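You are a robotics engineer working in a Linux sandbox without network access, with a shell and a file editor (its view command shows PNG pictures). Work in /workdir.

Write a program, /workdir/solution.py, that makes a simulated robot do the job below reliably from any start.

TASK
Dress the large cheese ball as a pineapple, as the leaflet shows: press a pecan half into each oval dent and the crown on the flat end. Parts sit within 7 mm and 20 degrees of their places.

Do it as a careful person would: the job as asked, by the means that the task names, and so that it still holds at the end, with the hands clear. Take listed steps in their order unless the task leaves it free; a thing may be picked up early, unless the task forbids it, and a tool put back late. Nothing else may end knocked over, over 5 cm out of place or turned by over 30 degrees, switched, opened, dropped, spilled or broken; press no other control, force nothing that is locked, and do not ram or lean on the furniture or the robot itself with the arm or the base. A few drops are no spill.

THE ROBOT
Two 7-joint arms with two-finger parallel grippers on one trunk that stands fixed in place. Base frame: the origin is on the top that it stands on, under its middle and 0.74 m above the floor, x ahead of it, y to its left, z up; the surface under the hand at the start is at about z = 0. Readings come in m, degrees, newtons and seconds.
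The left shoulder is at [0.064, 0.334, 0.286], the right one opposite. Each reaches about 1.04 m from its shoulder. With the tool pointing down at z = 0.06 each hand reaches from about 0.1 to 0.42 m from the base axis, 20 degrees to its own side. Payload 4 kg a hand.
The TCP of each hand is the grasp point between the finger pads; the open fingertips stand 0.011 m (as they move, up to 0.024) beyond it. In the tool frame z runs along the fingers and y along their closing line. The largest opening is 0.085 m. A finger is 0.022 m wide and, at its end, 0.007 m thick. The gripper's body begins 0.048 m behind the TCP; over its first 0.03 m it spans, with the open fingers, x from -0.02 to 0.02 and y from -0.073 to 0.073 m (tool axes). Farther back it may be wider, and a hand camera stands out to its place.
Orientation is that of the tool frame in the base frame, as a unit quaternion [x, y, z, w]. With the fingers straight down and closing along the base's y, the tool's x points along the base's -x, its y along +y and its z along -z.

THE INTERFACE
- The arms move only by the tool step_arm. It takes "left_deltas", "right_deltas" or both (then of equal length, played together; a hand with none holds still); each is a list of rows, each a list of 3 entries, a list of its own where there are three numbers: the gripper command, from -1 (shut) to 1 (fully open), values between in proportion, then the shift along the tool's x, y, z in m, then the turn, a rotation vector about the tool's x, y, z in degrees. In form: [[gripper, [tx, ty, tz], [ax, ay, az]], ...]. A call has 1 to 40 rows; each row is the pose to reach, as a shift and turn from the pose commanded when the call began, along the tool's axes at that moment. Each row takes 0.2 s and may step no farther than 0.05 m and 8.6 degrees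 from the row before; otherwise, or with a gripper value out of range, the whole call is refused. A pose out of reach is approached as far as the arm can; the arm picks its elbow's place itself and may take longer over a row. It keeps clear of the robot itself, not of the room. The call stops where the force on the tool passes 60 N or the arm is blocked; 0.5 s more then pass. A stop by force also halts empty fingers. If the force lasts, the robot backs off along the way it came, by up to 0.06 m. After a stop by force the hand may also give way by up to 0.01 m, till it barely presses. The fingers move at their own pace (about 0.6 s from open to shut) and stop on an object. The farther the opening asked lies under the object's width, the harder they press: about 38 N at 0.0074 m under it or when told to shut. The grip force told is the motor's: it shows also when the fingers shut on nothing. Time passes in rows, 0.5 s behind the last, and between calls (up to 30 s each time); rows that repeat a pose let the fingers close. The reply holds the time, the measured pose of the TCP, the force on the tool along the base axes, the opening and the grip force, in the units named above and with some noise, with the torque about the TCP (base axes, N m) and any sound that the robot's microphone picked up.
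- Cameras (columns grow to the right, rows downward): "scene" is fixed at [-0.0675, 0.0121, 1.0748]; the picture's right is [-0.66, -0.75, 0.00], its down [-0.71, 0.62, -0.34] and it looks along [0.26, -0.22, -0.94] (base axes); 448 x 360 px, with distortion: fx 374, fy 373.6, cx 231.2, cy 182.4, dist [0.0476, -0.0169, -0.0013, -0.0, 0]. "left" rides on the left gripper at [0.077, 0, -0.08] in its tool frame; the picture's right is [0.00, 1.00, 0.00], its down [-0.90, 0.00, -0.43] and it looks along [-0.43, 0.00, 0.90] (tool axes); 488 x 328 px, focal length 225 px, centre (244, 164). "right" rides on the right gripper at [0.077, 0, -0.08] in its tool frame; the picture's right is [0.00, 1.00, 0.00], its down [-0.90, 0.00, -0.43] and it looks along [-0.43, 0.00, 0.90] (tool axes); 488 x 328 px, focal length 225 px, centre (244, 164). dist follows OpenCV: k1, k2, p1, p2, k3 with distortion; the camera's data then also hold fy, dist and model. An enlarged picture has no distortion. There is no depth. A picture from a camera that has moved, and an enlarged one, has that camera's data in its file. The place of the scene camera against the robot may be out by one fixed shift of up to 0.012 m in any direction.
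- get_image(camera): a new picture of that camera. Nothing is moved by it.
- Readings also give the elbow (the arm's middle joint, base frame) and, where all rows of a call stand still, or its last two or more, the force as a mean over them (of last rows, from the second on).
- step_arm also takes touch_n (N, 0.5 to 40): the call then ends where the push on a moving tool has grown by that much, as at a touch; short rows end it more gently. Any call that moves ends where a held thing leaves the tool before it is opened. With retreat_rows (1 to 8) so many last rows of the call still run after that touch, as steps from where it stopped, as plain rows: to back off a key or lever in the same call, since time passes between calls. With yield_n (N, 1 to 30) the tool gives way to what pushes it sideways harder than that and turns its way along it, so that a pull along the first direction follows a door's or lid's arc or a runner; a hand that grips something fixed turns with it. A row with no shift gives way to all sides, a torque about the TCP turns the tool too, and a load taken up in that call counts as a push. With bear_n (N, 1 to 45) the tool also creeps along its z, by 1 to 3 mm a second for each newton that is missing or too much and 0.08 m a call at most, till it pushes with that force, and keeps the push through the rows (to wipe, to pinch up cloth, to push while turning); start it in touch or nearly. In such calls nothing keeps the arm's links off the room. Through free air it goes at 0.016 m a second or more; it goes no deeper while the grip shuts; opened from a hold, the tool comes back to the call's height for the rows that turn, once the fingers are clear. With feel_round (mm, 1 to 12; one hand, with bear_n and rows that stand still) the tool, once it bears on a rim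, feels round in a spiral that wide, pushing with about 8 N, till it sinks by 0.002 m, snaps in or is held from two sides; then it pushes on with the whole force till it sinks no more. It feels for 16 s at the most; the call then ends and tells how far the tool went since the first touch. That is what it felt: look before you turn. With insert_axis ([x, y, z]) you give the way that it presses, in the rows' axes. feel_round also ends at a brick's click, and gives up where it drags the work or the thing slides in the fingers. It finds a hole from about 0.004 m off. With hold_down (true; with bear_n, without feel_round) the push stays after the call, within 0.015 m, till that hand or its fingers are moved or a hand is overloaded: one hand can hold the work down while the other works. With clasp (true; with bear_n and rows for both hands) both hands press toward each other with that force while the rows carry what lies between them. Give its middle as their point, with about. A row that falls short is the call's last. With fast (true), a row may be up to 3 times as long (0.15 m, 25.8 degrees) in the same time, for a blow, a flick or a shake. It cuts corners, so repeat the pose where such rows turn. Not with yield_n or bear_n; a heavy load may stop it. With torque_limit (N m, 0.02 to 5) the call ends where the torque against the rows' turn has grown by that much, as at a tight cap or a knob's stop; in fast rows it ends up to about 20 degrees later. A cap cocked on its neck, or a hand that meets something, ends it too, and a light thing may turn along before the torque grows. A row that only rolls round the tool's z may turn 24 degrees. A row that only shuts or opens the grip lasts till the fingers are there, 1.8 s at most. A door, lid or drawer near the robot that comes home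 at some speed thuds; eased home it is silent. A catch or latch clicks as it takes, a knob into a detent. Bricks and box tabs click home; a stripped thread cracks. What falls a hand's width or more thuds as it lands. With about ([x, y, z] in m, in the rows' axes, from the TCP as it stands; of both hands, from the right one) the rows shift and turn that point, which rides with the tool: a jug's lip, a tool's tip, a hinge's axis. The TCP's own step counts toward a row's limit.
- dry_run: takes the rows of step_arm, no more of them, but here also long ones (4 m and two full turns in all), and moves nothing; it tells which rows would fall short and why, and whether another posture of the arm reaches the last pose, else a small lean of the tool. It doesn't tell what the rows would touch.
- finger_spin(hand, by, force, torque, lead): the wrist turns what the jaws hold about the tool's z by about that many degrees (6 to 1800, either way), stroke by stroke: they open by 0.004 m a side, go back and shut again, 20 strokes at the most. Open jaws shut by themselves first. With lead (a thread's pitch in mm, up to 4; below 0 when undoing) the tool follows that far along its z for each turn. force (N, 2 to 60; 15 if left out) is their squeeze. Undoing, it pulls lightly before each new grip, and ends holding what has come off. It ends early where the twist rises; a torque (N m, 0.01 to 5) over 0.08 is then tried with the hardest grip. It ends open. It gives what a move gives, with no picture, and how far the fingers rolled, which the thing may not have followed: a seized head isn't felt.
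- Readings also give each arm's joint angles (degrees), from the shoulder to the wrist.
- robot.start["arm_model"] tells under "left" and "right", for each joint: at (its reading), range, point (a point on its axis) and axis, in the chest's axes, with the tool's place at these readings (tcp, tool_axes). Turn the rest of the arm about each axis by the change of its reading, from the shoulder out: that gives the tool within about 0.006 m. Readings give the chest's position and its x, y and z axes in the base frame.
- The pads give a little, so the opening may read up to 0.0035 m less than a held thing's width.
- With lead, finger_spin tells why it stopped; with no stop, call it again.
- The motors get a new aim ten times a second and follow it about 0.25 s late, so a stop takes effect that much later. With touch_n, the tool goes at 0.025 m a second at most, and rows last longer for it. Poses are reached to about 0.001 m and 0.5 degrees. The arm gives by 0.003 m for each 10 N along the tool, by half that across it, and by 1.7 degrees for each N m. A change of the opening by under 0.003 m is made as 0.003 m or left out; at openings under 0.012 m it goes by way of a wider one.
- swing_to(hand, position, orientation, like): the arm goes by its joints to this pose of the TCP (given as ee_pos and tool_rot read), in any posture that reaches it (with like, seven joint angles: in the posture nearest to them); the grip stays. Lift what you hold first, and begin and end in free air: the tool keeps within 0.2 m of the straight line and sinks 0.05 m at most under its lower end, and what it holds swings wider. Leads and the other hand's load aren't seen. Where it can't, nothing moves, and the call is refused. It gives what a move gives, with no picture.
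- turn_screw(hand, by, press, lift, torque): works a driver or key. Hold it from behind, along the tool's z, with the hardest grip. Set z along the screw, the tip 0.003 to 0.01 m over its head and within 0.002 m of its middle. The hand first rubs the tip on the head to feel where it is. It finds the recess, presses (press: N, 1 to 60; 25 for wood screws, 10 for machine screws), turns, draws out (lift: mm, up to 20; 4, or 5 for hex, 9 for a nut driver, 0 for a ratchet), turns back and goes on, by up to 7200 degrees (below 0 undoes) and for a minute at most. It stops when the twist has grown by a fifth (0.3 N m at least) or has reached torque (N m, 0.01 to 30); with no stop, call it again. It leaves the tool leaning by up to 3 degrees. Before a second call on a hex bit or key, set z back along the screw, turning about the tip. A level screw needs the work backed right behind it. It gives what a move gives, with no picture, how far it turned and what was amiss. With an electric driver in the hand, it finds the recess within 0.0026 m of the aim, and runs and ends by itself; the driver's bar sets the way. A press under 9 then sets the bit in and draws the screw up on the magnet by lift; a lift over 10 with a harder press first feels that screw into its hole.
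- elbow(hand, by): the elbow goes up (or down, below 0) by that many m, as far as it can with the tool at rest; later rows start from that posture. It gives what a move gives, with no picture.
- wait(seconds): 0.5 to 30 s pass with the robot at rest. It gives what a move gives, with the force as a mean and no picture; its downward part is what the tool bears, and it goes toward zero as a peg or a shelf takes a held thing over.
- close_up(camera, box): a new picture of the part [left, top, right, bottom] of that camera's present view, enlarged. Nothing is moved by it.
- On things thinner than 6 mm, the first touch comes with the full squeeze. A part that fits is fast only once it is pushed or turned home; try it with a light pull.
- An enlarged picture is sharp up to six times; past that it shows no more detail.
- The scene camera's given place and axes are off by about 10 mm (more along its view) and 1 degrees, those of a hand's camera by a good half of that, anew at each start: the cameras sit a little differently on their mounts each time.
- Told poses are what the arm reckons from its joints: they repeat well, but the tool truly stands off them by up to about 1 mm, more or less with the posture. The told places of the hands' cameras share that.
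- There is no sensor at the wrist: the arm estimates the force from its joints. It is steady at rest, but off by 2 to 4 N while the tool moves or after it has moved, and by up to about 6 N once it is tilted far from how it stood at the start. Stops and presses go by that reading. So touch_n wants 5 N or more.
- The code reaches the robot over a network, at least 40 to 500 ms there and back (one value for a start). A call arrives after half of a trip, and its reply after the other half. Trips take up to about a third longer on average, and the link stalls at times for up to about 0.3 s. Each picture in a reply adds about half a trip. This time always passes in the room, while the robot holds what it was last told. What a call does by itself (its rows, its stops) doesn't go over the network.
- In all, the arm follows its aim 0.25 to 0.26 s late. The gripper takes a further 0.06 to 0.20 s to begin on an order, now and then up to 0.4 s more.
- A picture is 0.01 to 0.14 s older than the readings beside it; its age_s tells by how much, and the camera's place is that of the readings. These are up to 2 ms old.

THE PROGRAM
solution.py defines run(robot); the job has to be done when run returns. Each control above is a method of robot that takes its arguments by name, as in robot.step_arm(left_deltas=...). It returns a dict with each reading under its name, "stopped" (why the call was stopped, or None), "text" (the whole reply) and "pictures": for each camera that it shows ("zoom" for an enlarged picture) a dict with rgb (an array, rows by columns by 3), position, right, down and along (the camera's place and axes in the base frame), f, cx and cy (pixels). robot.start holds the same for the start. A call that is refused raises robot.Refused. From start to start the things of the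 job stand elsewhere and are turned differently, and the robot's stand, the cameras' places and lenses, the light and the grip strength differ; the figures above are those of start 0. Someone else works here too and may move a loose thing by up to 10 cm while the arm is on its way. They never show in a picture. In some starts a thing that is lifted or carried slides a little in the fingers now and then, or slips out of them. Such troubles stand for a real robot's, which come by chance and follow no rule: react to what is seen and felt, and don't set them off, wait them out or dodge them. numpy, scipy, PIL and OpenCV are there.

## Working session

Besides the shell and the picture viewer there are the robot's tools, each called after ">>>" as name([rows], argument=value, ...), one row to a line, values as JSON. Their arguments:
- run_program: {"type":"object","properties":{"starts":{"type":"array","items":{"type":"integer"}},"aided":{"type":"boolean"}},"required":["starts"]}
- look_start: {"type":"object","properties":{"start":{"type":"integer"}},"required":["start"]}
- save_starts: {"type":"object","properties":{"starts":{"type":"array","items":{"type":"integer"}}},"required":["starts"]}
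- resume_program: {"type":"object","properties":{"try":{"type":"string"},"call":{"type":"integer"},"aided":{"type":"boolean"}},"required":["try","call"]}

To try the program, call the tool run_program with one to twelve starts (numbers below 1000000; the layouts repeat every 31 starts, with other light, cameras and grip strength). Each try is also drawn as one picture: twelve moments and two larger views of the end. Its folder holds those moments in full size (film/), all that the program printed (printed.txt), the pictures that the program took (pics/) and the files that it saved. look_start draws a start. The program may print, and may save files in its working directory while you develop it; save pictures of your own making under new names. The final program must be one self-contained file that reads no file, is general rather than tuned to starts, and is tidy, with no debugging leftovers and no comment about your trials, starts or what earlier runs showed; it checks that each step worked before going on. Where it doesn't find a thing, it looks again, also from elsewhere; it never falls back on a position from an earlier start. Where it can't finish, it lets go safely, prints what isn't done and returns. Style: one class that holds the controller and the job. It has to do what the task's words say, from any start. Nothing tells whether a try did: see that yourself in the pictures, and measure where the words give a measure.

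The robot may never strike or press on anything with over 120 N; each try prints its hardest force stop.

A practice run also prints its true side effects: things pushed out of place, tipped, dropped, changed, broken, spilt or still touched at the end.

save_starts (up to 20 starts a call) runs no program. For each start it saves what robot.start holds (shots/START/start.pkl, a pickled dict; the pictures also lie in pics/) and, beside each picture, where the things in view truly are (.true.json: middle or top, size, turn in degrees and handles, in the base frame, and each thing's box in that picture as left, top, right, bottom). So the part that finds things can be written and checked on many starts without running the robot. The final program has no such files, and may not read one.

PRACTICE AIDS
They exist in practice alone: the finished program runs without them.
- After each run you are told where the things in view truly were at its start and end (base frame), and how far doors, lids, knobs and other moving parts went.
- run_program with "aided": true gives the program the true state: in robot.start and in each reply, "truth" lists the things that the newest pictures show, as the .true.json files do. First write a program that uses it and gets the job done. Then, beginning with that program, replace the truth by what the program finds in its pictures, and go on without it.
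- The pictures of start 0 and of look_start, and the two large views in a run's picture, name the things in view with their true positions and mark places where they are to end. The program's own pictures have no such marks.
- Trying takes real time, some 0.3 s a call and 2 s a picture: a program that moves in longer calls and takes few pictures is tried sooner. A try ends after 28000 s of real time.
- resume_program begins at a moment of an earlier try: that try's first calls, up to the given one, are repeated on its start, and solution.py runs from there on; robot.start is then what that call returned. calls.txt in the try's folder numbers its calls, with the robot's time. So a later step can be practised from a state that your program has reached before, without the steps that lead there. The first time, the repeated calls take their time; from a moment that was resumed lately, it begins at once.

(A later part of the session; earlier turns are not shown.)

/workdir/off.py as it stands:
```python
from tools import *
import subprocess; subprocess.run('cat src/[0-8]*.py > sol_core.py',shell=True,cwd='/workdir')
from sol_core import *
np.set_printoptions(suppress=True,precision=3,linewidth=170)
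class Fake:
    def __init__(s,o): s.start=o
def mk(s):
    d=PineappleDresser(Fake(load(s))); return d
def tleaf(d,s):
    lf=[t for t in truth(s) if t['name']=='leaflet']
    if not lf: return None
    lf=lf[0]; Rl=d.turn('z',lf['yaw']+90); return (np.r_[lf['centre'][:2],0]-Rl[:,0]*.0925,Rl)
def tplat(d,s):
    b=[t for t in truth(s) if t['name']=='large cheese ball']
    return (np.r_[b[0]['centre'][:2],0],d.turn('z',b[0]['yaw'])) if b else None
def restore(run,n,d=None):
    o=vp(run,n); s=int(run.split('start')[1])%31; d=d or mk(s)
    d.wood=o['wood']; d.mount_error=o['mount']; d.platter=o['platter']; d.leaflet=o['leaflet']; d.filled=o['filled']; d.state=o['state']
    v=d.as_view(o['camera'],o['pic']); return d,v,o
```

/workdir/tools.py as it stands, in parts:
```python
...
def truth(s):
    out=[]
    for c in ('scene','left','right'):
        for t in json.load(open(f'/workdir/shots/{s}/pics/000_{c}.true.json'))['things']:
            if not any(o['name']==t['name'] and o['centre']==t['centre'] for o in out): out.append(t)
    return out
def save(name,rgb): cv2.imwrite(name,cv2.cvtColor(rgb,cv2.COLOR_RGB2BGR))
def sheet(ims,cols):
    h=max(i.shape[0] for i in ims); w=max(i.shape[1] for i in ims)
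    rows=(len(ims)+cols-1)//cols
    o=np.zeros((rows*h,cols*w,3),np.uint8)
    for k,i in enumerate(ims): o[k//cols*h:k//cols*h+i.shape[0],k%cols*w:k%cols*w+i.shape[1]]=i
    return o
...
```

>>> run_program(starts=[0,1,3,5,7,9], aided=true)

```text
start 0: the program ran to its end; ended at 199 s after 130 calls; force stops 0; side effects: none; picture: runs/045_start0/film.png
truly, at the start (base frame, m): large cheese ball middle [0.361, -0.223, 0.029], turned -92.0 degrees; pecan half middle [0.399, -0.002, 0.005], turned -148.0 degrees; pecan half middle [0.337, -0.458, 0.013], turned 23.0 degrees; pecan half middle [0.371, 0.065, 0.009], turned -85.0 degrees; pecan half middle [0.166, -0.213, 0.005], turned -157.0 degrees; pecan half middle [0.448, 0.013, 0.005], turned 107.0 degrees; pecan half middle [0.503, -0.594, 0.005], turned -155.0 degrees; pecan half middle [0.415, 0.065, 0.005], turned 32.0 degrees; pecan half middle [0.504, -0.276, 0.005], turned -28.0 degrees; pecan half middle [0.359, 0.248, 0.005], turned 56.0 degrees; pecan half middle [0.5, -0.023, 0.005], turned 40.0 degrees; pecan half middle [0.188, -0.01, 0.005], turned 31.0 degrees; pecan half middle [0.37, -0.524, 0.013], turned -26.0 degrees; pineapple crown middle [0.498, -0.497, 0.05], turned 180.0 degrees; pecan board middle [0.344, -0.548, 0.004], turned -99.0 degrees; leaflet middle [0.636, -0.21, 0.133], turned -90.0 degrees
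truly, at the end (base frame, m): large cheese ball middle [0.361, -0.223, 0.029], turned -92.0 degrees; pecan half middle [0.399, -0.002, 0.005], turned -148.0 degrees; pecan half middle [0.337, -0.458, 0.013], turned 23.0 degrees; pecan half middle [0.371, 0.065, 0.009], turned -85.0 degrees; pecan half middle [0.166, -0.213, 0.005], turned -157.0 degrees; pecan half middle [0.448, 0.013, 0.005], turned 107.0 degrees; pecan half middle [0.503, -0.594, 0.005], turned -155.0 degrees; pecan half middle [0.415, 0.065, 0.005], turned 32.0 degrees; pecan half middle [0.504, -0.276, 0.005], turned -28.0 degrees; pecan half middle [0.359, 0.248, 0.005], turned 56.0 degrees; pecan half middle [0.127, -0.407, 0.005], turned -128.0 degrees; pecan half middle [0.5, -0.023, 0.005], turned 40.0 degrees; pecan half middle [0.188, -0.536, 0.005], turned -35.0 degrees; pecan half middle [0.188, -0.01, 0.005], turned 31.0 degrees; pecan half middle [0.37, -0.524, 0.013], turned -26.0 degrees; pineapple crown middle [0.358, -0.344, 0.036], turned 179.0 degrees
21] hover (array([-1.,  0., 65.]), 61, ([0.361, -0.223, 0.029], -92.0, 0)) lean 29.99999999999998
[93 c50 p21] press 3
       6.0/6.5(0.0,0.0,0.0) 3.0/3.3(0.2,1.4,-0.8) 2.0/1.9(0.9,0.6,-0.1) 1.0/1.3(0.4,0.2,0.9) 0.0/-0.1(-0.1,-0.8,0.9) -1.0/-0.7(1.0,1.0,1.2) -2.0/-1.1(0.7,0.3,4.7)
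[103 c58 p22]   at (array([-2.,  1., 49.]), 60, ([0.361, -0.223, 0.029], -92.0, 0))
       -1.0/-1.0(0.5,-0.3,1.8) 0.0/-0.3(1.2,0.1,-0.3) 1.0/0.8(1.7,-0.6,1.5) 2.0/1.7(-0.2,0.5,-1.9) 3.0/2.9(0.7,0.4,-2.0) 4.0/3.7(1.5,-0.5,-1.3) 5.0/5.2(1.9,-0.2,-1.1) 6.0/5.2(2.0,-0.2,-1.1)
[116 c68 p23]   back (array([-2.,  0., 66.]), 60, ([0.361, -0.223, 0.029], -92.0, 0))
[116 c68 p23] press 6
       6.0/6.4(0.0,0.0,0.0) 3.0/3.1(-0.2,-0.5,-0.6) 2.0/2.1(0.2,0.8,-0.0) 1.0/1.4(-0.6,1.2,-0.4) 0.0/0.7(0.1,2.1,-1.6) -1.0/-1.0(-1.6,2.1,0.4) -2.0/-1.0(-3.1,1.8,3.8) -3.0/-1.0(-3.1,1.7,3.8) -4.0/-0.9(-2.3,1.2,6.4)
[129 c78 p24]   at (array([-2.,  1., 49.]), 60, ([0.361, -0.223, 0.029], -92.0, 0))
       -3.0/-1.0(-3.1,1.7,3.8) -2.0/-1.0(-3.1,1.6,3.9) -1.0/-1.0(-2.3,2.3,-0.0) 0.0/0.3(-2.2,3.4,-2.4) 1.0/0.3(-2.2,3.4,-2.4) 2.0/2.2(-1.8,2.1,-3.1) 3.0/3.3(-0.9,1.3,-1.5) 4.0/3.7(-2.4,2.3,-2.0) 5.0/4.7(-2.4,1.2,-1.6) 6.0/6.3(-2.4,1.5,-1.8)
[145 c90 p25]   back (array([-2.,  0., 66.]), 60, ([0.361, -0.223, 0.029], -92.0, 0))
[145 c90 p25] press 9
       6.0/6.0(0.0,0.0,0.0) 3.0/3.3(0.3,-1.3,0.5) 2.0/2.1(1.1,-1.5,0.7) 1.0/1.4(0.9,-0.9,2.0) 0.0/0.0(-0.3,-0.3,0.1) -1.0/-0.8(-0.0,-0.3,0.6) -2.0/-0.8(-1.6,-0.9,4.3) -3.0/-0.8(-1.6,-0.9,4.3) -4.0/-0.8(-0.3,-1.2,6.5) -5.0/-0.9(-1.8,-2.7,9.0)
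[160 c101 p26]   at (array([-2.,  1., 49.]), 60, ([0.361, -0.223, 0.029], -92.0, 0))
       -4.0/-0.9(-2.6,-1.7,7.9) -3.0/-0.8(-0.6,0.0,4.7) -2.0/-0.8(-1.2,-1.0,4.3) -1.0/-0.7(-1.1,-1.0,1.0) 0.0/0.2(-0.0,-2.0,-0.0) 1.0/0.7(0.1,-1.0,-0.7) 2.0/2.5(-0.8,-0.6,-0.4) 3.0/2.5(-0.9,-0.6,-0.4) 4.0/4.0(-1.3,-1.5,-0.4) 5.0/5.7(0.3,-0.9,1.4) 6.0/6.3(0.4,-0.0,2.2)
[177 c114 p27]   back (array([-2.,  0., 66.]), 60, ([0.361, -0.223, 0.029], -92.0, 0))
[177 c114 p27] press+release 11
       6.0/6.2(0.0,0.0,0.0) 3.0/3.1(-0.2,-0.7,0.4) 2.0/2.4(0.9,-1.3,-0.4) 1.0/1.3(-0.3,-2.0,-0.2) 0.0/0.6(-0.3,-1.4,0.5) -1.0/-0.9(-0.2,-3.3,-0.1) -2.0/-0.8(0.5,-3.7,2.3) -3.0/-0.8(-1.6,-4.0,3.8) -4.0/-0.8(-0.6,-4.4,6.0) -5.0/-0.9(-2.0,-5.8,8.3) -6.0/-0.9(-1.4,-4.8,9.3) -7.0/-1.4(-2.7,-5.0,12.1)
[194 c127 p28]   at (array([-2.,  1., 49.]), 60, ([0.361, -0.223, 0.029], -92.0, 0))
[198 c130 p29]   released (array([23.,  1., 58.]), 97, ([0.361, -0.223, 0.029], -92.0, 0))

start 1: the program ran to its end; ended at 275 s after 181 calls; force stops 0; side effects: none; picture: runs/045_start1/film.png
truly, at the start (base frame, m): large cheese ball middle [0.375, -0.21, 0.029], turned -90.0 degrees; pecan half middle [0.158, -0.129, 0.005], turned 64.0 degrees; pecan half middle [0.193, -0.576, 0.005], turned 174.0 degrees; pecan half middle [0.495, 0.14, 0.005], turned 52.0 degrees; pecan half middle [0.572, -0.474, 0.005], turned -88.0 degrees; pecan half middle [0.213, -0.121, 0.005], turned -14.0 degrees; pecan half middle [0.309, -0.706, 0.005], turned -74.0 degrees; pecan half middle [0.261, 0.075, 0.013], turned 71.0 degrees; pecan half middle [0.188, -0.253, 0.005], turned -95.0 degrees; pecan half middle [0.322, 0.073, 0.013], turned 143.0 degrees; pecan half middle [0.499, -0.104, 0.005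], turned 82.0 degrees; pecan half middle [0.468, -0.607, 0.005], turned -30.0 degrees; pecan half middle [0.428, 0.24, 0.005], turned -180.0 degrees; pecan half middle [0.356, -0.555, 0.013], turned -49.0 degrees; pineapple crown middle [0.473, -0.508, 0.05], turned -117.0 degrees; leaflet middle [0.624, -0.215, 0.133], turned -91.0 degrees
truly, at the end (base frame, m): large cheese ball middle [0.375, -0.209, 0.029], turned -89.0 degrees; pecan half middle [0.158, -0.129, 0.005], turned 64.0 degrees; pecan half middle [0.193, -0.576, 0.005], turned 174.0 degrees; pecan half middle [0.495, 0.14, 0.005], turned 52.0 degrees; pecan half middle [0.572, -0.474, 0.005], turned -88.0 degrees; pecan half middle [0.213, -0.121, 0.005], turned -14.0 degrees; pecan half middle [0.309, -0.706, 0.005], turned -74.0 degrees; pecan half middle [0.261, 0.075, 0.013], turned 71.0 degrees; pecan half middle [0.188, -0.253, 0.005], turned -95.0 degrees; pecan half middle [0.322, 0.073, 0.013], turned 143.0 degrees; pecan half middle [0.178, -0.369, 0.005], turned 1.0 degrees; pecan half middle [0.499, -0.104, 0.005], turned 82.0 degrees; pecan half middle [0.468, -0.607, 0.005], turned -30.0 degrees; pecan half middle [0.428, 0.24, 0.005], turned -180.0 degrees; pecan half middle [0.356, -0.555, 0.013], turned -49.0 degrees; pineapple crown middle [0.374, -0.333, 0.036], turned 167.0 degrees
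,5.8) -6.0/-2.6(-2.1,-0.2,9.5)
[180 c112 p32]   at (array([ 2.,  1., 48.]), 60, ([0.375, -0.209, 0.029], -89.0, 0))
[184 c115 p33]   released (array([ 1.,  1., 47.]), 60, ([0.375, -0.208, 0.029], -89.0, 0))
[186 c117 p34]   centred (array([ 1.,  1., 47.]), 60, ([0.375, -0.208, 0.029], -89.0, 0))
  regrip dev [-0.4 -0.   1.2] F [-0.1  3.4 -3.4] w 0.0536 gf 24.3 
       1.0/1.4(-0.0,1.9,-0.4) 2.0/2.0(-0.5,1.5,-1.7) 3.0/3.2(-0.4,1.0,-1.4) 4.0/4.5(-0.3,1.3,-1.3) 5.0/4.5(-0.2,1.4,-1.3) 6.0/5.9(-0.0,1.7,-1.8)
[198 c126 p35]   back (array([ 2.,  0., 62.]), 60, ([0.375, -0.208, 0.029], -89.0, 0))
[198 c126 p35] press+release 7
       6.0/6.1(0.0,0.0,0.0) 3.0/3.5(-0.7,-0.2,0.5) 2.0/2.8(-0.3,0.0,0.5) 1.0/1.4(-0.2,0.1,0.3) 0.0/1.2(0.9,0.1,2.7) -1.0/1.2(-0.0,-0.9,6.1) -2.0/1.3(1.1,-1.4,7.2)
[210 c134 p36]   at (array([ 3.,  0., 47.]), 60, ([0.375, -0.209, 0.029], -89.0, 0))
[214 c137 p37]   released (array([ 3.,  0., 47.]), 60, ([0.375, -0.209, 0.029], -89.0, 0))
[216 c139 p38]   centred (array([ 3.,  0., 47.]), 60, ([0.375, -0.209, 0.029], -89.0, 0))
  regrip dev [-0.  -0.3  0.8] F [-0.2  2.8 -1. ] w 0.0536 gf 24.9 
       1.0/0.7(-1.3,-0.6,-0.6) 2.0/2.2(-1.1,-0.3,-1.3) 3.0/3.0(-1.7,-0.8,-1.4) 4.0/4.4(-1.1,-1.1,-1.1) 5.0/5.5(-0.5,-1.4,-1.3) 6.0/5.5(-0.6,-1.3,-1.3)
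[228 c148 p39]   back (array([ 2.,  0., 62.]), 60, ([0.375, -0.208, 0.029], -89.0, 0))
[228 c148 p39] press+release 5
       6.0/6.1(0.0,0.0,0.0) 3.0/3.3(-0.2,-0.1,-0.5) 2.0/2.5(-0.1,-0.3,-0.8) 1.0/1.0(-0.8,-0.3,0.0) 0.0/0.6(0.5,-0.1,1.4) -1.0/0.6(-1.5,-0.9,4.1) -2.0/0.6(-0.7,-1.4,5.8)
[239 c156 p40]   at (array([ 3.,  0., 47.]), 60, ([0.375, -0.209, 0.029], -89.0, 0))
[244 c159 p41]   released (array([ 3.,  0., 47.]), 60, ([0.375, -0.209, 0.029], -89.0, 0))
[246 c161 p42]   centred (array([ 3.,  0., 47.]), 60, ([0.375, -0.209, 0.029], -89.0, 0))
  regrip dev [-0.2  0.3  0.9] F [ 2.6  5.4 -4. ] w 0.0536 gf 24.4 
       1.0/0.9(-0.7,-0.3,0.8) 2.0/2.2(-1.0,-0.5,-0.6) 3.0/3.0(-1.4,-0.9,-1.3) 4.0/4.3(-1.5,-0.0,-2.4) 5.0/5.7(-1.1,-0.0,-1.5) 6.0/6.3(-1.6,0.1,-1.6)
[258 c170 p43]   back (array([ 3.,  0., 61.]), 60, ([0.375, -0.209, 0.029], -89.0, 0))
[258 c170 p43] press+release 4
       6.0/5.9(0.0,0.0,0.0) 3.0/3.8(0.2,-0.1,-0.6) 2.0/2.4(0.2,-0.0,-1.3) 1.0/1.3(0.7,0.5,-1.0) 0.0/0.8(0.6,0.8,1.6) -1.0/0.8(0.7,0.9,1.8) -2.0/0.9(-0.0,-0.6,5.3)
[270 c178 p44]   at (array([ 3.,  0., 47.]), 60, ([0.375, -0.209, 0.029], -89.0, 0))
[274 c181 p45]   released (array([24., -1., 60.]), 98, ([0.375, -0.209, 0.029], -89.0, 0))

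start 3: the program ran to its end; ended at 98 s after 41 calls; force stops 0; side effects: none; picture: runs/045_start3/film.png
truly, at the start (base frame, m): large cheese ball middle [0.275, -0.21, 0.029], turned -90.0 degrees; pecan half middle [0.127, -0.085, 0.005], turned -48.0 degrees; pecan half middle [0.297, -0.562, 0.013], turned 124.0 degrees; pecan half middle [0.144, 0.249, 0.009], turned 103.0 degrees; pecan half middle [0.227, -0.501, 0.013], turned 154.0 degrees; pecan half middle [-0.001, -0.396, 0.005], turned -12.0 degrees; pecan half middle [0.419, 0.07, 0.005], turned -153.0 degrees; pecan half middle [0.119, -0.27, 0.005], turned -87.0 degrees; pecan half middle [0.161, 0.043, 0.009], turned 0.0 degrees; pecan half middle [0.315, 0.008, 0.005], turned -7.0 degrees; pecan half middle [0.405, -0.422, 0.005], turned 156.0 degrees; pecan half middle [0.47, 0.063, 0.005], turned 96.0 degrees; pecan half middle [0.41, -0.233, 0.005], turned 31.0 degrees; pineapple crown middle [0.498, -0.555, 0.05], turned -20.0 degrees; leaflet middle [0.544, -0.21, 0.133], turned -91.0 degrees; pecan board middle [0.222, -0.542, 0.004], turned -93.0 degrees
truly, at the end (base frame, m): large cheese ball middle [0.275, -0.21, 0.029], turned -90.0 degrees; pecan half middle [0.127, -0.085, 0.005], turned -48.0 degrees; pecan half middle [0.297, -0.562, 0.013], turned 124.0 degrees; pecan half middle [0.227, -0.501, 0.013], turned 154.0 degrees; pecan half middle [-0.001, -0.396, 0.005], turned -12.0 degrees; pecan half middle [0.419, 0.07, 0.005], turned -153.0 degrees; pecan half middle [0.119, -0.27, 0.005], turned -87.0 degrees; pecan half middle [0.161, 0.043, 0.009], turned 0.0 degrees; pecan half middle [0.208, -0.601, 0.013], turned -48.0 degrees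; pecan half middle [0.315, 0.008, 0.005], turned -7.0 degrees; pecan half middle [0.405, -0.422, 0.005], turned 156.0 degrees; pecan half middle [0.47, 0.063, 0.005], turned 96.0 degrees; pecan half middle [0.41, -0.233, 0.005], turned 31.0 degrees; pineapple crown middle [0.594, -0.573, 0.028], turned -133.0 degrees; pecan board middle [0.222, -0.542, 0.004], turned -93.0 degrees; leaflet middle [0.544, -0.21, 0.133], turned -91.0 degrees
[0 c0 p0] park left
[13 c4 p1]    match True [ 10.7 -10.3   0.3]
[17 c7 p3]    match True [5.9 4.6 1.1]
[24 c10 p5]    match True [ 6.8 17.  -5.2]
[30 c13 p7]    match True [ -1.2 -21.2   8.8]
[30 c14 p8] park right
[44 c19 p9]    match True [-12.6   7.8  -3.2]
[49 c22 p11]    match True [-0.1  1.  -0.8]
[59 c26 p13]    match True [ 6.2 -5.7  1.5]
[67 c29 p15]    match True [-5.3 -2.9 -1.9]
[67 c30 p16] fit [237, 85, 161, 140, 97, 41, 90] 0.35 [  0.2751  -0.209  -90.0057] ('left', array([-1.6,  1.9, -4.9]), array([ 0.48, -0.26, -0.42])) ('right', array([ 2. ,  4.5, -8.6]), array([-0.29,  0.33, -0.19])) ([0.275, -0.21, 0.029], -90.0, 0)
[67 c30 p16] fit [236, 85, 163, 141, 97, 41, 77] 0.32 [  0.2751  -0.209  -89.9736] ('left', array([-1.6,  2. , -4.9]), array([ 0.49, -0.27, -0.45])) ('right', array([ 2.3,  4.8, -8.5]), array([-0.2 ,  0.27, -0.25])) ([0.275, -0.21, 0.029], -90.0, 0)
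[67 c30 p16] inspect crown [ 0.475 -0.554  0.06 ] hints 11
[67 c30 p16] park left
[85 c37 p19]    -> [ 0.4985 -0.5556  0.0606] yaw 25 tilt 1 flat True mis 1.94 [0.099 0.13 ] true ([0.498, -0.555, 0.05], -20.0, 0)
[85 c37 p19] take right cost 0.0 gap 0.0120 w 0.0540 tilt 30 clear 0.013 30
Traceback (most recent call last):
  File "solution.py", line 1682, in run
    plan=d.crown_taking_plan(crown); h=plan['hand']; d.take(plan,crown); grip=plan['grip']
                                                     ~~~~~~^^^^^^^^^^^^
  File "solution.py", line 1634, in take
    super().take(plan,thing); s.log(plan['hand'],'    lifted')
    ~~~~~~~~~~~~^^^^^^^^^^^^
  File "solution.py", line 1247, in take
    thing = self.confirm(hand, thing)
  File "solution.py", line 1240, in confirm
    raise Setback("it is not under the hand")
<run_path>.Setback: it is not under the hand

start 5: the program ran to its end; ended at 140 s after 92 calls; force stops 0; side effects: none; picture: runs/045_start5/film.png
truly, at the start (base frame, m): large cheese ball middle [0.191, 0.047, 0.029], turned -88.0 degrees; pecan half middle [0.397, 0.115, 0.005], turned 16.0 degrees; pecan half middle [0.275, -0.314, 0.013], turned 171.0 degrees; pecan half middle [0.317, 0.323, 0.013], turned -179.0 degrees; pecan half middle [0.315, -0.233, 0.009], turned 11.0 degrees; pecan half middle [0.27, 0.48, 0.013], turned 152.0 degrees; pecan half middle [0.374, -0.342, 0.005], turned 9.0 degrees; pecan half middle [0.398, 0.067, 0.005], turned -23.0 degrees; pecan half middle [0.357, -0.045, 0.005], turned -118.0 degrees; pecan half middle [0.233, 0.443, 0.013], turned 178.0 degrees; pecan half middle [0.395, -0.11, 0.005], turned 6.0 degrees; pecan half middle [0.348, 0.18, 0.005], turned -99.0 degrees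; pecan half middle [0.174, -0.291, 0.013], turned 14.0 degrees; pecan half middle [0.315, 0.438, 0.013], turned 1.0 degrees; pecan half middle [0.382, -0.226, 0.005], turned 88.0 degrees; pineapple crown middle [0.265, -0.459, 0.05], turned 65.0 degrees
truly, at the end (base frame, m): large cheese ball middle [0.193, 0.052, 0.029], turned -87.0 degrees; pecan half middle [0.397, 0.115, 0.005], turned 16.0 degrees; pecan half middle [0.275, -0.314, 0.013], turned 171.0 degrees; pecan half middle [0.317, 0.323, 0.013], turned -179.0 degrees; pecan half middle [0.315, -0.233, 0.009], turned 11.0 degrees; pecan half middle [0.27, 0.48, 0.013], turned 152.0 degrees; pecan half middle [0.374, -0.342, 0.005], turned 9.0 degrees; pecan half middle [0.398, 0.067, 0.005], turned -23.0 degrees; pecan half middle [0.357, -0.045, 0.005], turned -118.0 degrees; pecan half middle [0.233, 0.443, 0.013], turned 178.0 degrees; pecan half middle [0.348, 0.18, 0.005], turned -99.0 degrees; pecan half middle [0.174, -0.291, 0.013], turned 14.0 degrees; pecan half middle [0.315, 0.438, 0.013], turned 1.0 degrees; pecan half middle [0.382, -0.226, 0.005], turned 88.0 degrees; pineapple crown middle [0.148, -0.061, 0.032], turned 177.0 degrees; pecan board middle [0.225, -0.271, 0.004], turned -89.0 degrees
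p11]    match True [ -1.5 -10.    1.5]
[56 c28 p13]    match True [5.  1.1 2.5]
[56 c29 p14] fit [246, 145, 118, 94, 96, 40, 60] 0.66 [  0.191    0.0475 -88.4736] ('left', array([ 4.9, -2.7,  4.3]), array([-0.47, -0.19, -0.28])) ('right', array([  1. , -12.4,   4.7]), array([-1.44,  0.13,  0.66])) ([0.191, 0.047, 0.029], -88.0, 0)
[56 c29 p14] fit [247, 147, 108, 94, 96, 41, 62] 0.64 [  0.191    0.0475 -88.4904] ('left', array([ 4.6, -3.4,  4.2]), array([-0.66, -0.13, -0.26])) ('right', array([  1.3, -12.5,   4.7]), array([-1.49,  0.07,  0.65])) ([0.191, 0.047, 0.029], -88.0, 0)
[56 c29 p14] inspect crown [ 0.26  -0.441  0.06 ] hints 11
[61 c33 p16] park left
[73 c39 p17]    -> [ 0.2646 -0.4594  0.0682] yaw -129 tilt 1 flat True mis 1.04 [0.14  0.129] true ([0.265, -0.459, 0.05], 65.0, 0)
[73 c39 p17] take right cost 0.0 gap 0.0120 w 0.0540 tilt 44 clear 0.013 45
    lifted dev [-0.1  0.1 -0. ] F [-0.7 -1.3  0.4] w 0.0528 gf 22.1 
[93 c51 p19] hover (array([ 0.,  0., 57.]), 59, ([0.191, 0.047, 0.029], -88.0, 0)) lean 45.00000000000001
[93 c51 p19] press 3
       6.0/6.6(0.0,0.0,0.0) 3.0/5.8(-1.2,0.5,9.1)
[96 c54 p20]   at (array([-0.,  0., 48.]), 60, ([0.191, 0.047, 0.029], -88.0, 0))
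       4.0/5.6(-0.0,-0.1,2.8) 5.0/5.7(-0.7,0.4,2.2) 6.0/5.7(-0.1,-0.1,-2.4)
[101 c59 p21]   back (array([-1.,  1., 57.]), 60, ([0.192, 0.047, 0.029], -88.0, 0))
[101 c59 p21] press 6
       6.0/5.9(0.0,0.0,0.0) 3.0/5.8(-1.6,0.9,7.1)
[104 c62 p22]   at (array([-0.,  0., 48.]), 60, ([0.192, 0.047, 0.029], -88.0, 0))
       4.0/5.8(-0.9,0.3,4.6) 5.0/5.9(-1.4,1.3,3.4) 6.0/6.0(1.7,1.7,-0.9)
[109 c67 p23]   back (array([-1.,  1., 57.]), 60, ([0.192, 0.047, 0.029], -88.0, 0))
[109 c67 p23] press 9
       6.0/5.9(0.0,0.0,0.0) 3.0/5.5(0.2,0.5,7.7) 2.0/4.7(-1.5,1.9,9.8)
[114 c71 p24]   at (array([-0.,  1., 48.]), 60, ([0.192, 0.048, 0.029], -88.0, 0))
       3.0/4.6(-1.4,2.2,3.4) 4.0/4.7(-0.9,2.2,3.2) 5.0/5.1(0.5,1.2,-3.3) 6.0/5.1(0.5,1.2,-3.4)
[120 c77 p25]   back (array([-0.,  1., 58.]), 60, ([0.192, 0.048, 0.029], -88.0, 0))
[120 c77 p25] press+release 11
       6.0/5.5(0.0,0.0,0.0) 3.0/4.8(0.6,-1.0,3.4) 2.0/4.8(0.6,0.2,6.2) 1.0/3.9(-1.1,0.6,9.5) 0.0/3.3(-0.7,1.2,8.0) -1.0/2.5(-0.8,1.4,8.8) -2.0/1.6(-3.0,1.8,10.4) -3.0/1.1(-3.6,1.8,10.6) -4.0/0.4(-2.8,1.8,10.2) -5.0/-0.6(-2.7,1.7,10.6) -6.0/-1.6(-5.3,1.6,11.6)
[135 c89 p26]   at (array([-2.,  2., 45.]), 60, ([0.193, 0.052, 0.029], -87.0, 0))
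[139 c92 p27]   released (array([ 19., -46.,  43.]), 78, ([0.193, 0.052, 0.029], -87.0, 0))

start 7: the program ran to its end; ended at 247 s after 158 calls; force stops 0; side effects: none; picture: runs/045_start7/film.png
truly, at the start (base frame, m): large cheese ball middle [0.349, -0.163, 0.029], turned -92.0 degrees; pecan half middle [0.276, 0.054, 0.005], turned -166.0 degrees; pecan half middle [0.305, -0.439, 0.013], turned 132.0 degrees; pecan half middle [0.216, 0.265, 0.011], turned 68.0 degrees; pecan half middle [0.115, -0.519, 0.005], turned 35.0 degrees; pecan half middle [0.375, 0.169, 0.005], turned -169.0 degrees; pecan half middle [0.202, -0.298, 0.005], turned -137.0 degrees; pecan half middle [0.122, -0.088, 0.005], turned 76.0 degrees; pecan half middle [0.224, -0.565, 0.013], turned -7.0 degrees; pecan half middle [0.436, 0.052, 0.005], turned 96.0 degrees; pecan half middle [0.342, -0.532, 0.013], turned -66.0 degrees; pecan half middle [0.229, 0.18, 0.013], turned 70.0 degrees; pecan half middle [0.243, -0.638, 0.005], turned 17.0 degrees; pecan half middle [0.271, 0.253, 0.013], turned 171.0 degrees; pecan half middle [0.426, -0.458, 0.005], turned 149.0 degrees; pineapple crown middle [0.446, -0.564, 0.05], turned -98.0 degrees
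truly, at the end (base frame, m): large cheese ball middle [0.349, -0.162, 0.029], turned -91.0 degrees; pecan half middle [0.276, 0.054, 0.005], turned -166.0 degrees; pecan half middle [0.305, -0.439, 0.013], turned 132.0 degrees; pecan half middle [0.216, 0.265, 0.011], turned 68.0 degrees; pecan half middle [0.115, -0.519, 0.005], turned 35.0 degrees; pecan half middle [0.375, 0.169, 0.005], turned -169.0 degrees; pecan half middle [0.202, -0.298, 0.005], turned -137.0 degrees; pecan half middle [0.122, -0.088, 0.005], turned 76.0 degrees; pecan half middle [0.224, -0.565, 0.013], turned -7.0 degrees; pecan half middle [0.436, 0.052, 0.005], turned 96.0 degrees; pecan half middle [0.342, -0.532, 0.013], turned -66.0 degrees; pecan half middle [0.229, 0.18, 0.013], turned 70.0 degrees; pecan half middle [0.243, -0.638, 0.005], turned 17.0 degrees; pecan half middle [0.271, 0.253, 0.013], turned 171.0 degrees; pecan half middle [0.426, -0.458, 0.005], turned 149.0 degrees; pineapple crown middle [0.311, -0.282, 0.032], turned -7.0 degrees
[-1.,  0., 49.]), 60, ([0.349, -0.163, 0.029], -92.0, 0))
       -3.0/-1.4(-1.1,0.3,4.2) -2.0/-1.5(0.9,0.4,3.0) -1.0/-1.5(-0.3,0.7,1.2) 0.0/-0.3(0.6,0.5,-0.2) 1.0/0.7(-0.2,0.3,-0.5) 2.0/2.0(0.6,-0.7,-1.1) 3.0/3.3(0.5,-0.4,-1.2) 4.0/4.0(0.4,-0.5,-0.7) 5.0/5.4(0.7,-1.2,-1.5) 6.0/6.1(0.1,-1.2,-1.2)
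[149 c90 p23]   back (array([-1., -0., 66.]), 60, ([0.349, -0.163, 0.029], -92.0, 0))
[149 c90 p23] press 9
       6.0/6.5(0.0,0.0,0.0) 3.0/3.7(-0.7,0.5,0.4) 2.0/2.1(-0.7,-0.1,0.4) 1.0/1.4(-0.3,0.7,0.1) 0.0/-0.1(0.1,0.5,2.4) -1.0/-0.9(-0.6,0.6,2.1) -2.0/-1.6(-0.0,1.3,3.5) -3.0/-1.5(-1.4,0.8,5.3) -4.0/-1.5(-0.4,0.9,6.2) -5.0/-1.8(-0.1,1.1,8.1) -6.0/-2.2(-1.9,-0.3,10.1)
[166 c102 p24]   at (array([-0.,  1., 48.]), 60, ([0.349, -0.163, 0.029], -92.0, 0))
       -5.0/-2.6(0.1,1.1,8.1) -4.0/-2.9(-1.5,0.9,5.4) -3.0/-3.0(-0.6,1.0,0.8) -2.0/-2.2(-0.3,0.9,-0.1) -1.0/-0.8(-0.7,0.7,0.7) -0.0/0.1(-1.3,0.5,0.3) 1.0/0.8(-0.6,1.3,0.6) 2.0/2.0(-0.7,0.4,0.7) 3.0/2.6(-0.5,0.6,-0.2) 4.0/4.5(0.1,0.2,-0.5) 5.0/5.3(-0.8,-0.0,-0.6) 6.0/5.9(-0.6,-1.7,0.5)
[186 c116 p25]   back (array([-1., -0., 67.]), 60, ([0.349, -0.163, 0.029], -91.0, 0))
[186 c116 p25] press+release 11
       6.0/6.7(0.0,0.0,0.0) 3.0/3.1(-0.9,0.0,1.2) 2.0/2.2(-1.0,-0.7,0.9) 1.0/1.2(-0.5,-1.1,-0.2) 0.0/-0.2(-0.5,-0.7,-0.1) -1.0/-0.3(-0.3,-0.7,-0.0) -2.0/-1.8(-0.9,-0.4,-1.1) -3.0/-2.7(-1.1,-0.1,-1.1) -4.0/-3.1(-0.4,-0.8,0.7) -5.0/-3.3(-1.6,-0.9,2.7) -6.0/-3.8(-3.0,0.0,5.9) -7.0/-4.7(-1.9,-0.4,4.3) -8.0/-5.0(-3.8,-0.9,6.8) -9.0/-5.0(-2.9,-1.0,8.6)
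[208 c131 p26]   at (array([-2.,  1., 48.]), 60, ([0.349, -0.162, 0.029], -91.0, 0))
[213 c134 p27]   released (array([-2.,  1., 48.]), 60, ([0.349, -0.162, 0.029], -91.0, 0))
[215 c136 p28]   centred (array([-2.,  1., 48.]), 60, ([0.349, -0.162, 0.029], -91.0, 0))
  regrip dev [-0.2  0.1  0.2] F [ 2.4 -1.3  1.2] w 0.0531 gf 19.6 
       1.0/0.3(0.3,-0.7,-1.9) 2.0/1.6(0.2,-1.5,-2.1) 3.0/3.1(-0.4,-1.1,-2.0) 4.0/4.0(-1.2,-1.5,-1.5) 5.0/4.6(0.0,-0.2,-1.5) 6.0/5.9(1.7,-0.6,-1.1)
[227 c145 p29]   back (array([-1.,  0., 62.]), 60, ([0.349, -0.162, 0.029], -91.0, 0))
[227 c145 p29] press+release 9
       6.0/6.4(0.0,0.0,0.0) 3.0/3.2(-0.2,-1.5,0.2) 2.0/2.5(-0.4,-0.7,-0.3) 1.0/0.8(-0.5,-0.5,0.7) 0.0/0.1(0.1,-0.4,0.8) -1.0/0.1(1.0,-0.4,3.4) -2.0/0.0(-0.1,-1.9,7.5) -3.0/-0.1(0.7,-1.7,8.9) -4.0/-0.1(-1.4,-0.5,9.2)
[242 c155 p30]   at (array([-2.,  1., 48.]), 60, ([0.349, -0.162, 0.029], -91.0, 0))
[246 c158 p31]   released (array([ 26., -33.,  55.]), 78, ([0.349, -0.162, 0.029], -91.0, 0))

start 9: the program ran to its end; ended at 226 s after 158 calls; force stops 0; side effects: dress crown is still touched; picture: runs/045_start9/film.png
truly, at the start (base frame, m): large cheese ball middle [0.275, -0.21, 0.029], turned -90.0 degrees; pecan half middle [0.113, -0.148, 0.005], turned 123.0 degrees; pecan half middle [0.058, -0.533, 0.005], turned -80.0 degrees; pecan half middle [0.119, -0.202, 0.005], turned 125.0 degrees; pecan half middle [0.258, -0.618, 0.011], turned -137.0 degrees; pecan half middle [0.344, 0.048, 0.005], turned 76.0 degrees; pecan half middle [0.132, -0.577, 0.005], turned 143.0 degrees; pecan half middle [0.079, 0.191, 0.005], turned -92.0 degrees; pecan half middle [-0.02, -0.307, 0.005], turned -64.0 degrees; pecan half middle [0.051, -0.152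, 0.005], turned 89.0 degrees; pecan half middle [0.289, -0.681, 0.005], turned 25.0 degrees; pecan half middle [0.249, 0.06, 0.013], turned -146.0 degrees; pecan half middle [0.047, -0.205, 0.005], turned 161.0 degrees; pecan half middle [0.462, 0.037, 0.005], turned 8.0 degrees; pecan half middle [0.184, -0.452, 0.013], turned 79.0 degrees; pineapple crown middle [0.391, -0.575, 0.05], turned 20.0 degrees
truly, at the end (base frame, m): large cheese ball middle [0.276, -0.208, 0.029], turned -89.0 degrees; pecan half middle [0.113, -0.148, 0.005], turned 123.0 degrees; pecan half middle [0.058, -0.533, 0.005], turned -80.0 degrees; pecan half middle [0.119, -0.202, 0.005], turned 125.0 degrees; pecan half middle [0.258, -0.618, 0.011], turned -137.0 degrees; pecan half middle [0.344, 0.048, 0.005], turned 76.0 degrees; pecan half middle [0.132, -0.577, 0.005], turned 143.0 degrees; pecan half middle [0.079, 0.191, 0.005], turned -92.0 degrees; pecan half middle [-0.02, -0.307, 0.005], turned -64.0 degrees; pecan half middle [0.051, -0.152, 0.005], turned 89.0 degrees; pecan half middle [0.289, -0.681, 0.005], turned 25.0 degrees; pecan half middle [0.249, 0.06, 0.013], turned -146.0 degrees; pecan half middle [0.047, -0.205, 0.005], turned 161.0 degrees; pecan half middle [0.462, 0.037, 0.005], turned 8.0 degrees; pecan half middle [0.184, -0.452, 0.013], turned 79.0 degrees; pineapple crown middle [0.241, -0.326, 0.032], turned -4.0 degrees
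 (array([ 0.,  0., 49.]), 60, ([0.276, -0.21, 0.029], -90.0, 0))
       -3.0/-1.8(1.3,-0.6,3.3) -2.0/-1.8(0.4,-0.8,0.9) -1.0/-1.2(0.5,-0.4,0.3) 0.0/-0.7(0.3,-0.5,0.7) 1.0/1.0(0.6,-0.1,0.3) 2.0/2.2(0.6,-1.0,0.4) 3.0/2.8(0.1,-0.9,-0.2) 4.0/4.1(-0.3,-0.8,0.2) 5.0/5.2(-0.9,-1.0,0.3) 6.0/5.9(-1.3,-0.8,0.3)
[142 c91 p23]   back (array([-0.,  0., 66.]), 60, ([0.276, -0.21, 0.029], -90.0, 0))
[142 c91 p23] press 9
       6.0/6.2(0.0,0.0,0.0) 3.0/3.2(-2.1,-0.2,-0.4) 2.0/2.1(-1.8,-0.6,-1.6) 1.0/0.9(-1.4,-0.4,-0.9) 0.0/0.1(-0.4,-1.1,-0.1) -1.0/-0.9(0.4,-1.2,-0.6) -2.0/-1.8(-0.6,-0.4,-1.0) -3.0/-1.9(-1.6,-0.5,2.6) -4.0/-1.9(-0.1,-2.1,5.8) -5.0/-2.0(0.1,-1.9,5.5) -6.0/-2.1(-1.7,-1.8,9.5)
[158 c103 p24]   at (array([ 0.,  0., 49.]), 60, ([0.276, -0.21, 0.029], -89.0, 0))
       -5.0/-2.1(-1.6,-1.7,8.9) -4.0/-2.1(-0.6,-0.6,4.8) -3.0/-2.1(0.9,-0.8,1.3) -2.0/-1.8(-1.0,0.1,-0.9) -1.0/-0.7(0.0,-0.8,-3.1) -0.0/-0.6(-0.0,-0.8,-3.2) 1.0/0.5(-0.3,-1.1,-3.4) 2.0/1.7(-0.8,-1.0,-3.4) 3.0/2.9(-0.6,-0.1,-3.9) 4.0/4.0(-0.5,-0.8,-4.1) 5.0/5.0(-0.5,-0.6,-3.6) 6.0/5.5(-0.5,-1.0,-3.1)
[175 c117 p25]   back (array([ 0., -1., 67.]), 60, ([0.276, -0.21, 0.029], -89.0, 0))
[175 c117 p25] press+release 11
       6.0/5.5(0.0,0.0,0.0) 3.0/3.0(-0.2,-1.3,0.2) 2.0/1.7(-0.9,-1.3,-0.1) 1.0/1.7(-0.9,-1.3,-0.1) 0.0/0.1(-1.1,-0.3,-1.3) -1.0/-1.2(-0.6,-0.4,-1.1) -2.0/-1.4(-1.2,-0.9,-1.9) -3.0/-2.1(-1.7,-0.5,0.2) -4.0/-2.1(-1.3,-0.4,4.3) -5.0/-2.1(-1.3,-0.4,4.3) -6.0/-2.4(-2.5,-1.3,7.9) -7.0/-3.2(-2.3,-1.1,8.8) -8.0/-3.5(-2.2,-0.9,8.0) -9.0/-4.6(-4.9,-0.8,11.6)
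[195 c132 p26]   at (array([-1.,  1., 48.]), 60, ([0.276, -0.208, 0.029], -89.0, 0))
[198 c135 p27]   released (array([-1.,  1., 47.]), 60, ([0.276, -0.208, 0.029], -89.0, 0))
[200 c137 p28]   centred (array([-1.,  1., 47.]), 60, ([0.276, -0.208, 0.029], -89.0, 0))
  regrip dev [0.5 0.1 0.2] F [0.6 3.6 0.4] w 0.0536 gf 22.4 
       1.0/0.5(-1.1,0.6,-2.8) 2.0/1.8(-1.5,0.9,-3.3) 3.0/3.3(-1.3,1.0,-3.9) 4.0/3.9(-2.2,0.7,-3.6) 5.0/5.1(-2.0,0.6,-3.4) 6.0/5.4(-0.9,-0.3,-3.3)
[211 c146 p29]   back (array([-2.,  0., 62.]), 60, ([0.276, -0.208, 0.029], -89.0, 0))
[211 c146 p29] press+release 9
       6.0/6.2(0.0,0.0,0.0) 3.0/3.1(0.9,0.4,0.1) 2.0/2.3(-0.4,-0.1,-1.1) 1.0/1.7(-1.3,-0.0,-0.2) 0.0/0.5(-4.1,-0.8,2.4) -1.0/0.6(-3.5,-0.4,4.2) -2.0/0.7(-2.0,-0.4,5.8) -3.0/0.6(-3.4,-0.2,9.1)
[222 c155 p30]   at (array([-2.,  1., 47.]), 60, ([0.276, -0.208, 0.029], -89.0, 0))
[226 c158 p31]   released (array([ 24., -34.,  52.]), 79, ([0.276, -0.208, 0.029], -89.0, 0))
```

View /workdir/runs/045_start3/film.png

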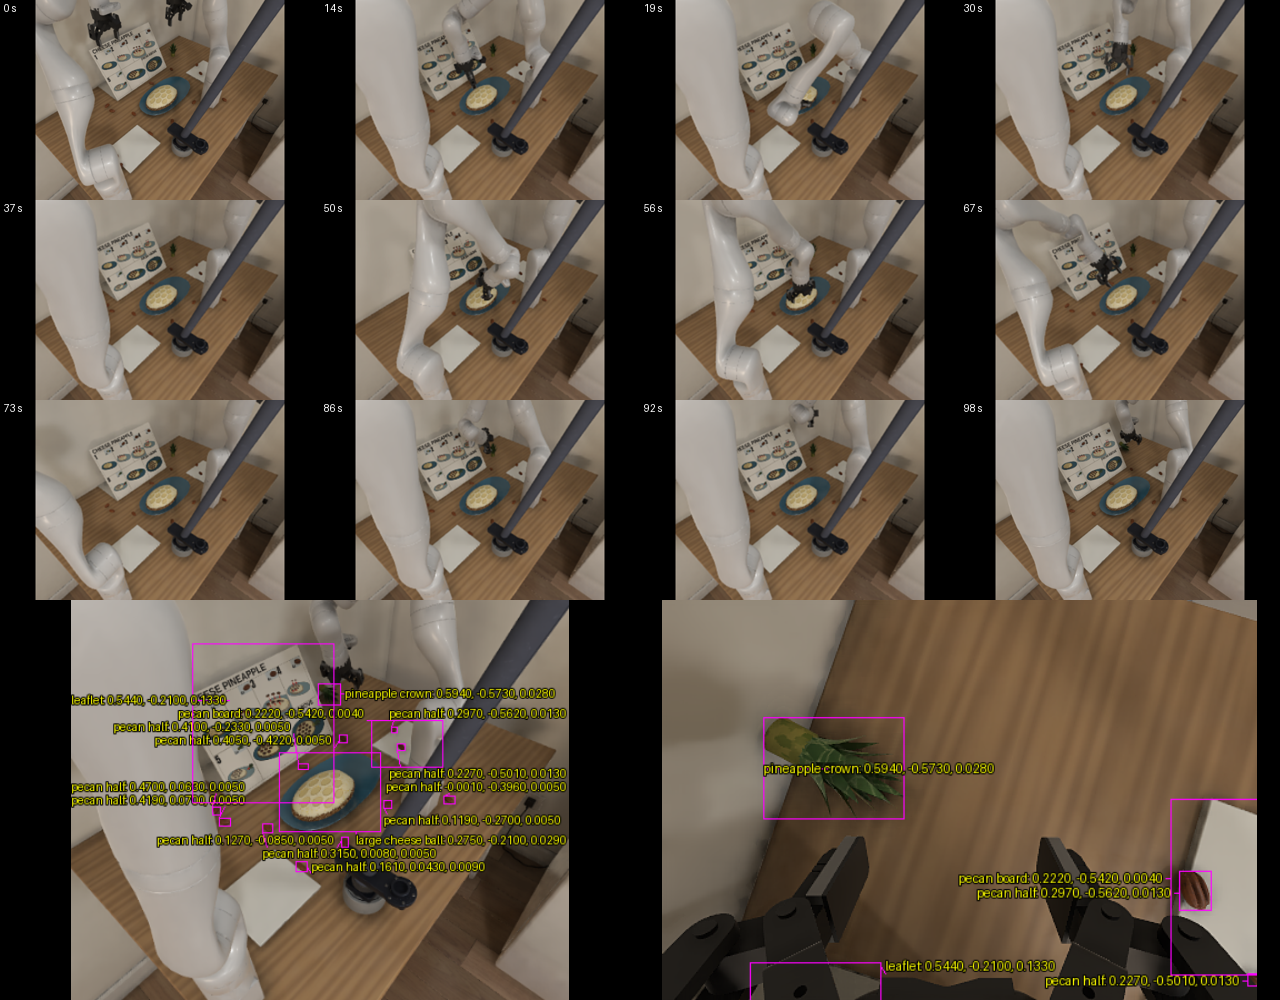

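```bash
cd /workdir && cat reach.py; tail -8 runs/045_start3/calls.txt | cut -c1-300; ls runs/045_start3 runs/045_start3/pics | head -70 | tr '\n' ' '; python3 - <<'E'
from tools import *
print([t for t in truth(0) if 'crown' in t['name']])
E
```

```text
from off import *
import sys,time
Ls=pickle.load(open('v/L.pkl','rb'))
for s in map(int,sys.argv[1:]):
    d=mk(s); T=truth(s); d.leaflet,d.platter=Ls[s]; t0=time.time()
    cr=[t for t in T if t['name']=='pineapple crown'][0]; d.crown=(np.r_[cr['centre'][:2],.06],np.eye(3))
    o=[]
    for i in range(14):
        try: pl=d.seating_plans(i); o.append(''.join(p['hand'][0] for p in pl)+(str(pl[0]['lean']) if pl[0]['lean'] else '')+('!%d'%(1e3*pl[0]['gap']) if pl[0]['gap']<.012 else ''))
        except Setback: o.append('XXX')
    pe=[]
    for t in T:
        if t['name']!='pecan half': continue
        th={'pose':(np.array(t['centre']),d.turn('z',t['yaw']))}
        hs=''.join(h[0] for h in HANDS if d.taking_plan(th,d.plain_grips(),[h]))
        if not hs: hs='(s)' if d.taking_plan(th,d.shifting_grips(np.eye(3)),HANDS) else 'XXX%s'%t['centre']
        pe.append(hs)
    c=d.crown_taking_plan({'pose':d.crown})
    if not c:
        c2=[(h,g['slant']) for h in HANDS for g in d.crown_grips(d.crown) if g['rest'][1][1,0]==0 or 1][:0]
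        ok=sorted({(h[0],sl) for h in HANDS for sl in (0,15,30,45,60,75,90) for r in (0,180) if d.crowning_plan(h,{'slant':sl,'roll':r})})
    print(s,' '.join(o),'|',' '.join(pe),'|',(c['hand'],c['grip']['slant']) if c else ('shift',ok),'%.0fs'%(time.time()-t0),flush=True)
34 79.9 s get_image
35 80.6 s close_up
36 85.7 s swing_to
37 86.2 s close_up
38 89.9 s step_arm
39 92.3 s swing_to
40 97.5 s swing_to
41 97.9 s get_image
runs/045_start3: calls.txt film film.png pics printed.txt solution.py  runs/045_start3/pics: 000_left.json 000_left.png 000_right.json 000_right.png 000_scene.json 000_scene.png 006_right.json 006_right.png 007_zoom.json 007_zoom.png 009_right.json 009_right.png 010_zoom.json 010_zoom.png 014_right.json 014_right.png 015_zoom.json 015_zoom.png 018_right.json 018_right.png 019_zoom.json 019_zoom.png 026_left.json 026_left.png 027_zoom.json 027_zoom.png 030_left.json 030_left.png 031_zoom.json 031_zoom.png 035_left.json 035_left.png 036_zoom.json 036_zoom.png 040_left.json 040_left.png 041_zoom.json 041_zoom.png 047_right.json 047_right.png 048_zoom.json 048_zoom.png 051_zoom.json 051_zoom.png 057_right.json 057_right.png [{'name': 'pineapple crown', 'centre': [0.498, -0.497, 0.05], 'size': [0.054, 0.054, 0.1], 'yaw': 180.0, 'tilt': 0, 'foot_top_z': [0.0, 0.1], 'box': [232, 59, 253, 85]}]
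```

```bash
cd /workdir && ls runs/045_start3/film; python3 - <<'E'
from tools import *
fs=sorted(glob.glob('runs/045_start3/film/*.png'))
ims=[cv2.imread(f)[...,::-1] for f in fs]
print([i.shape for i in ims])
ims=[cv2.resize(i[0:200,150:400],None,fx=2,fy=2,interpolation=cv2.INTER_CUBIC) for i in ims[8:12]]
ims+=[cv2.imread('runs/045_start3/pics/'+n)[...,::-1] for n in ('047_right.png','051_zoom.png')]
save('v/a.png',sheet(ims,3))
E
```

```text
00_0s.png
01_14s.png
02_19s.png
03_30s.png
04_37s.png
05_50s.png
06_56s.png
07_67s.png
08_73s.png
09_86s.png
10_92s.png
11_98s.png
[(400, 640, 3), (400, 640, 3), (400, 640, 3), (400, 640, 3), (400, 640, 3), (400, 640, 3), (400, 640, 3), (400, 640, 3), (400, 640, 3), (400, 640, 3), (400, 640, 3), (400, 640, 3)]
```

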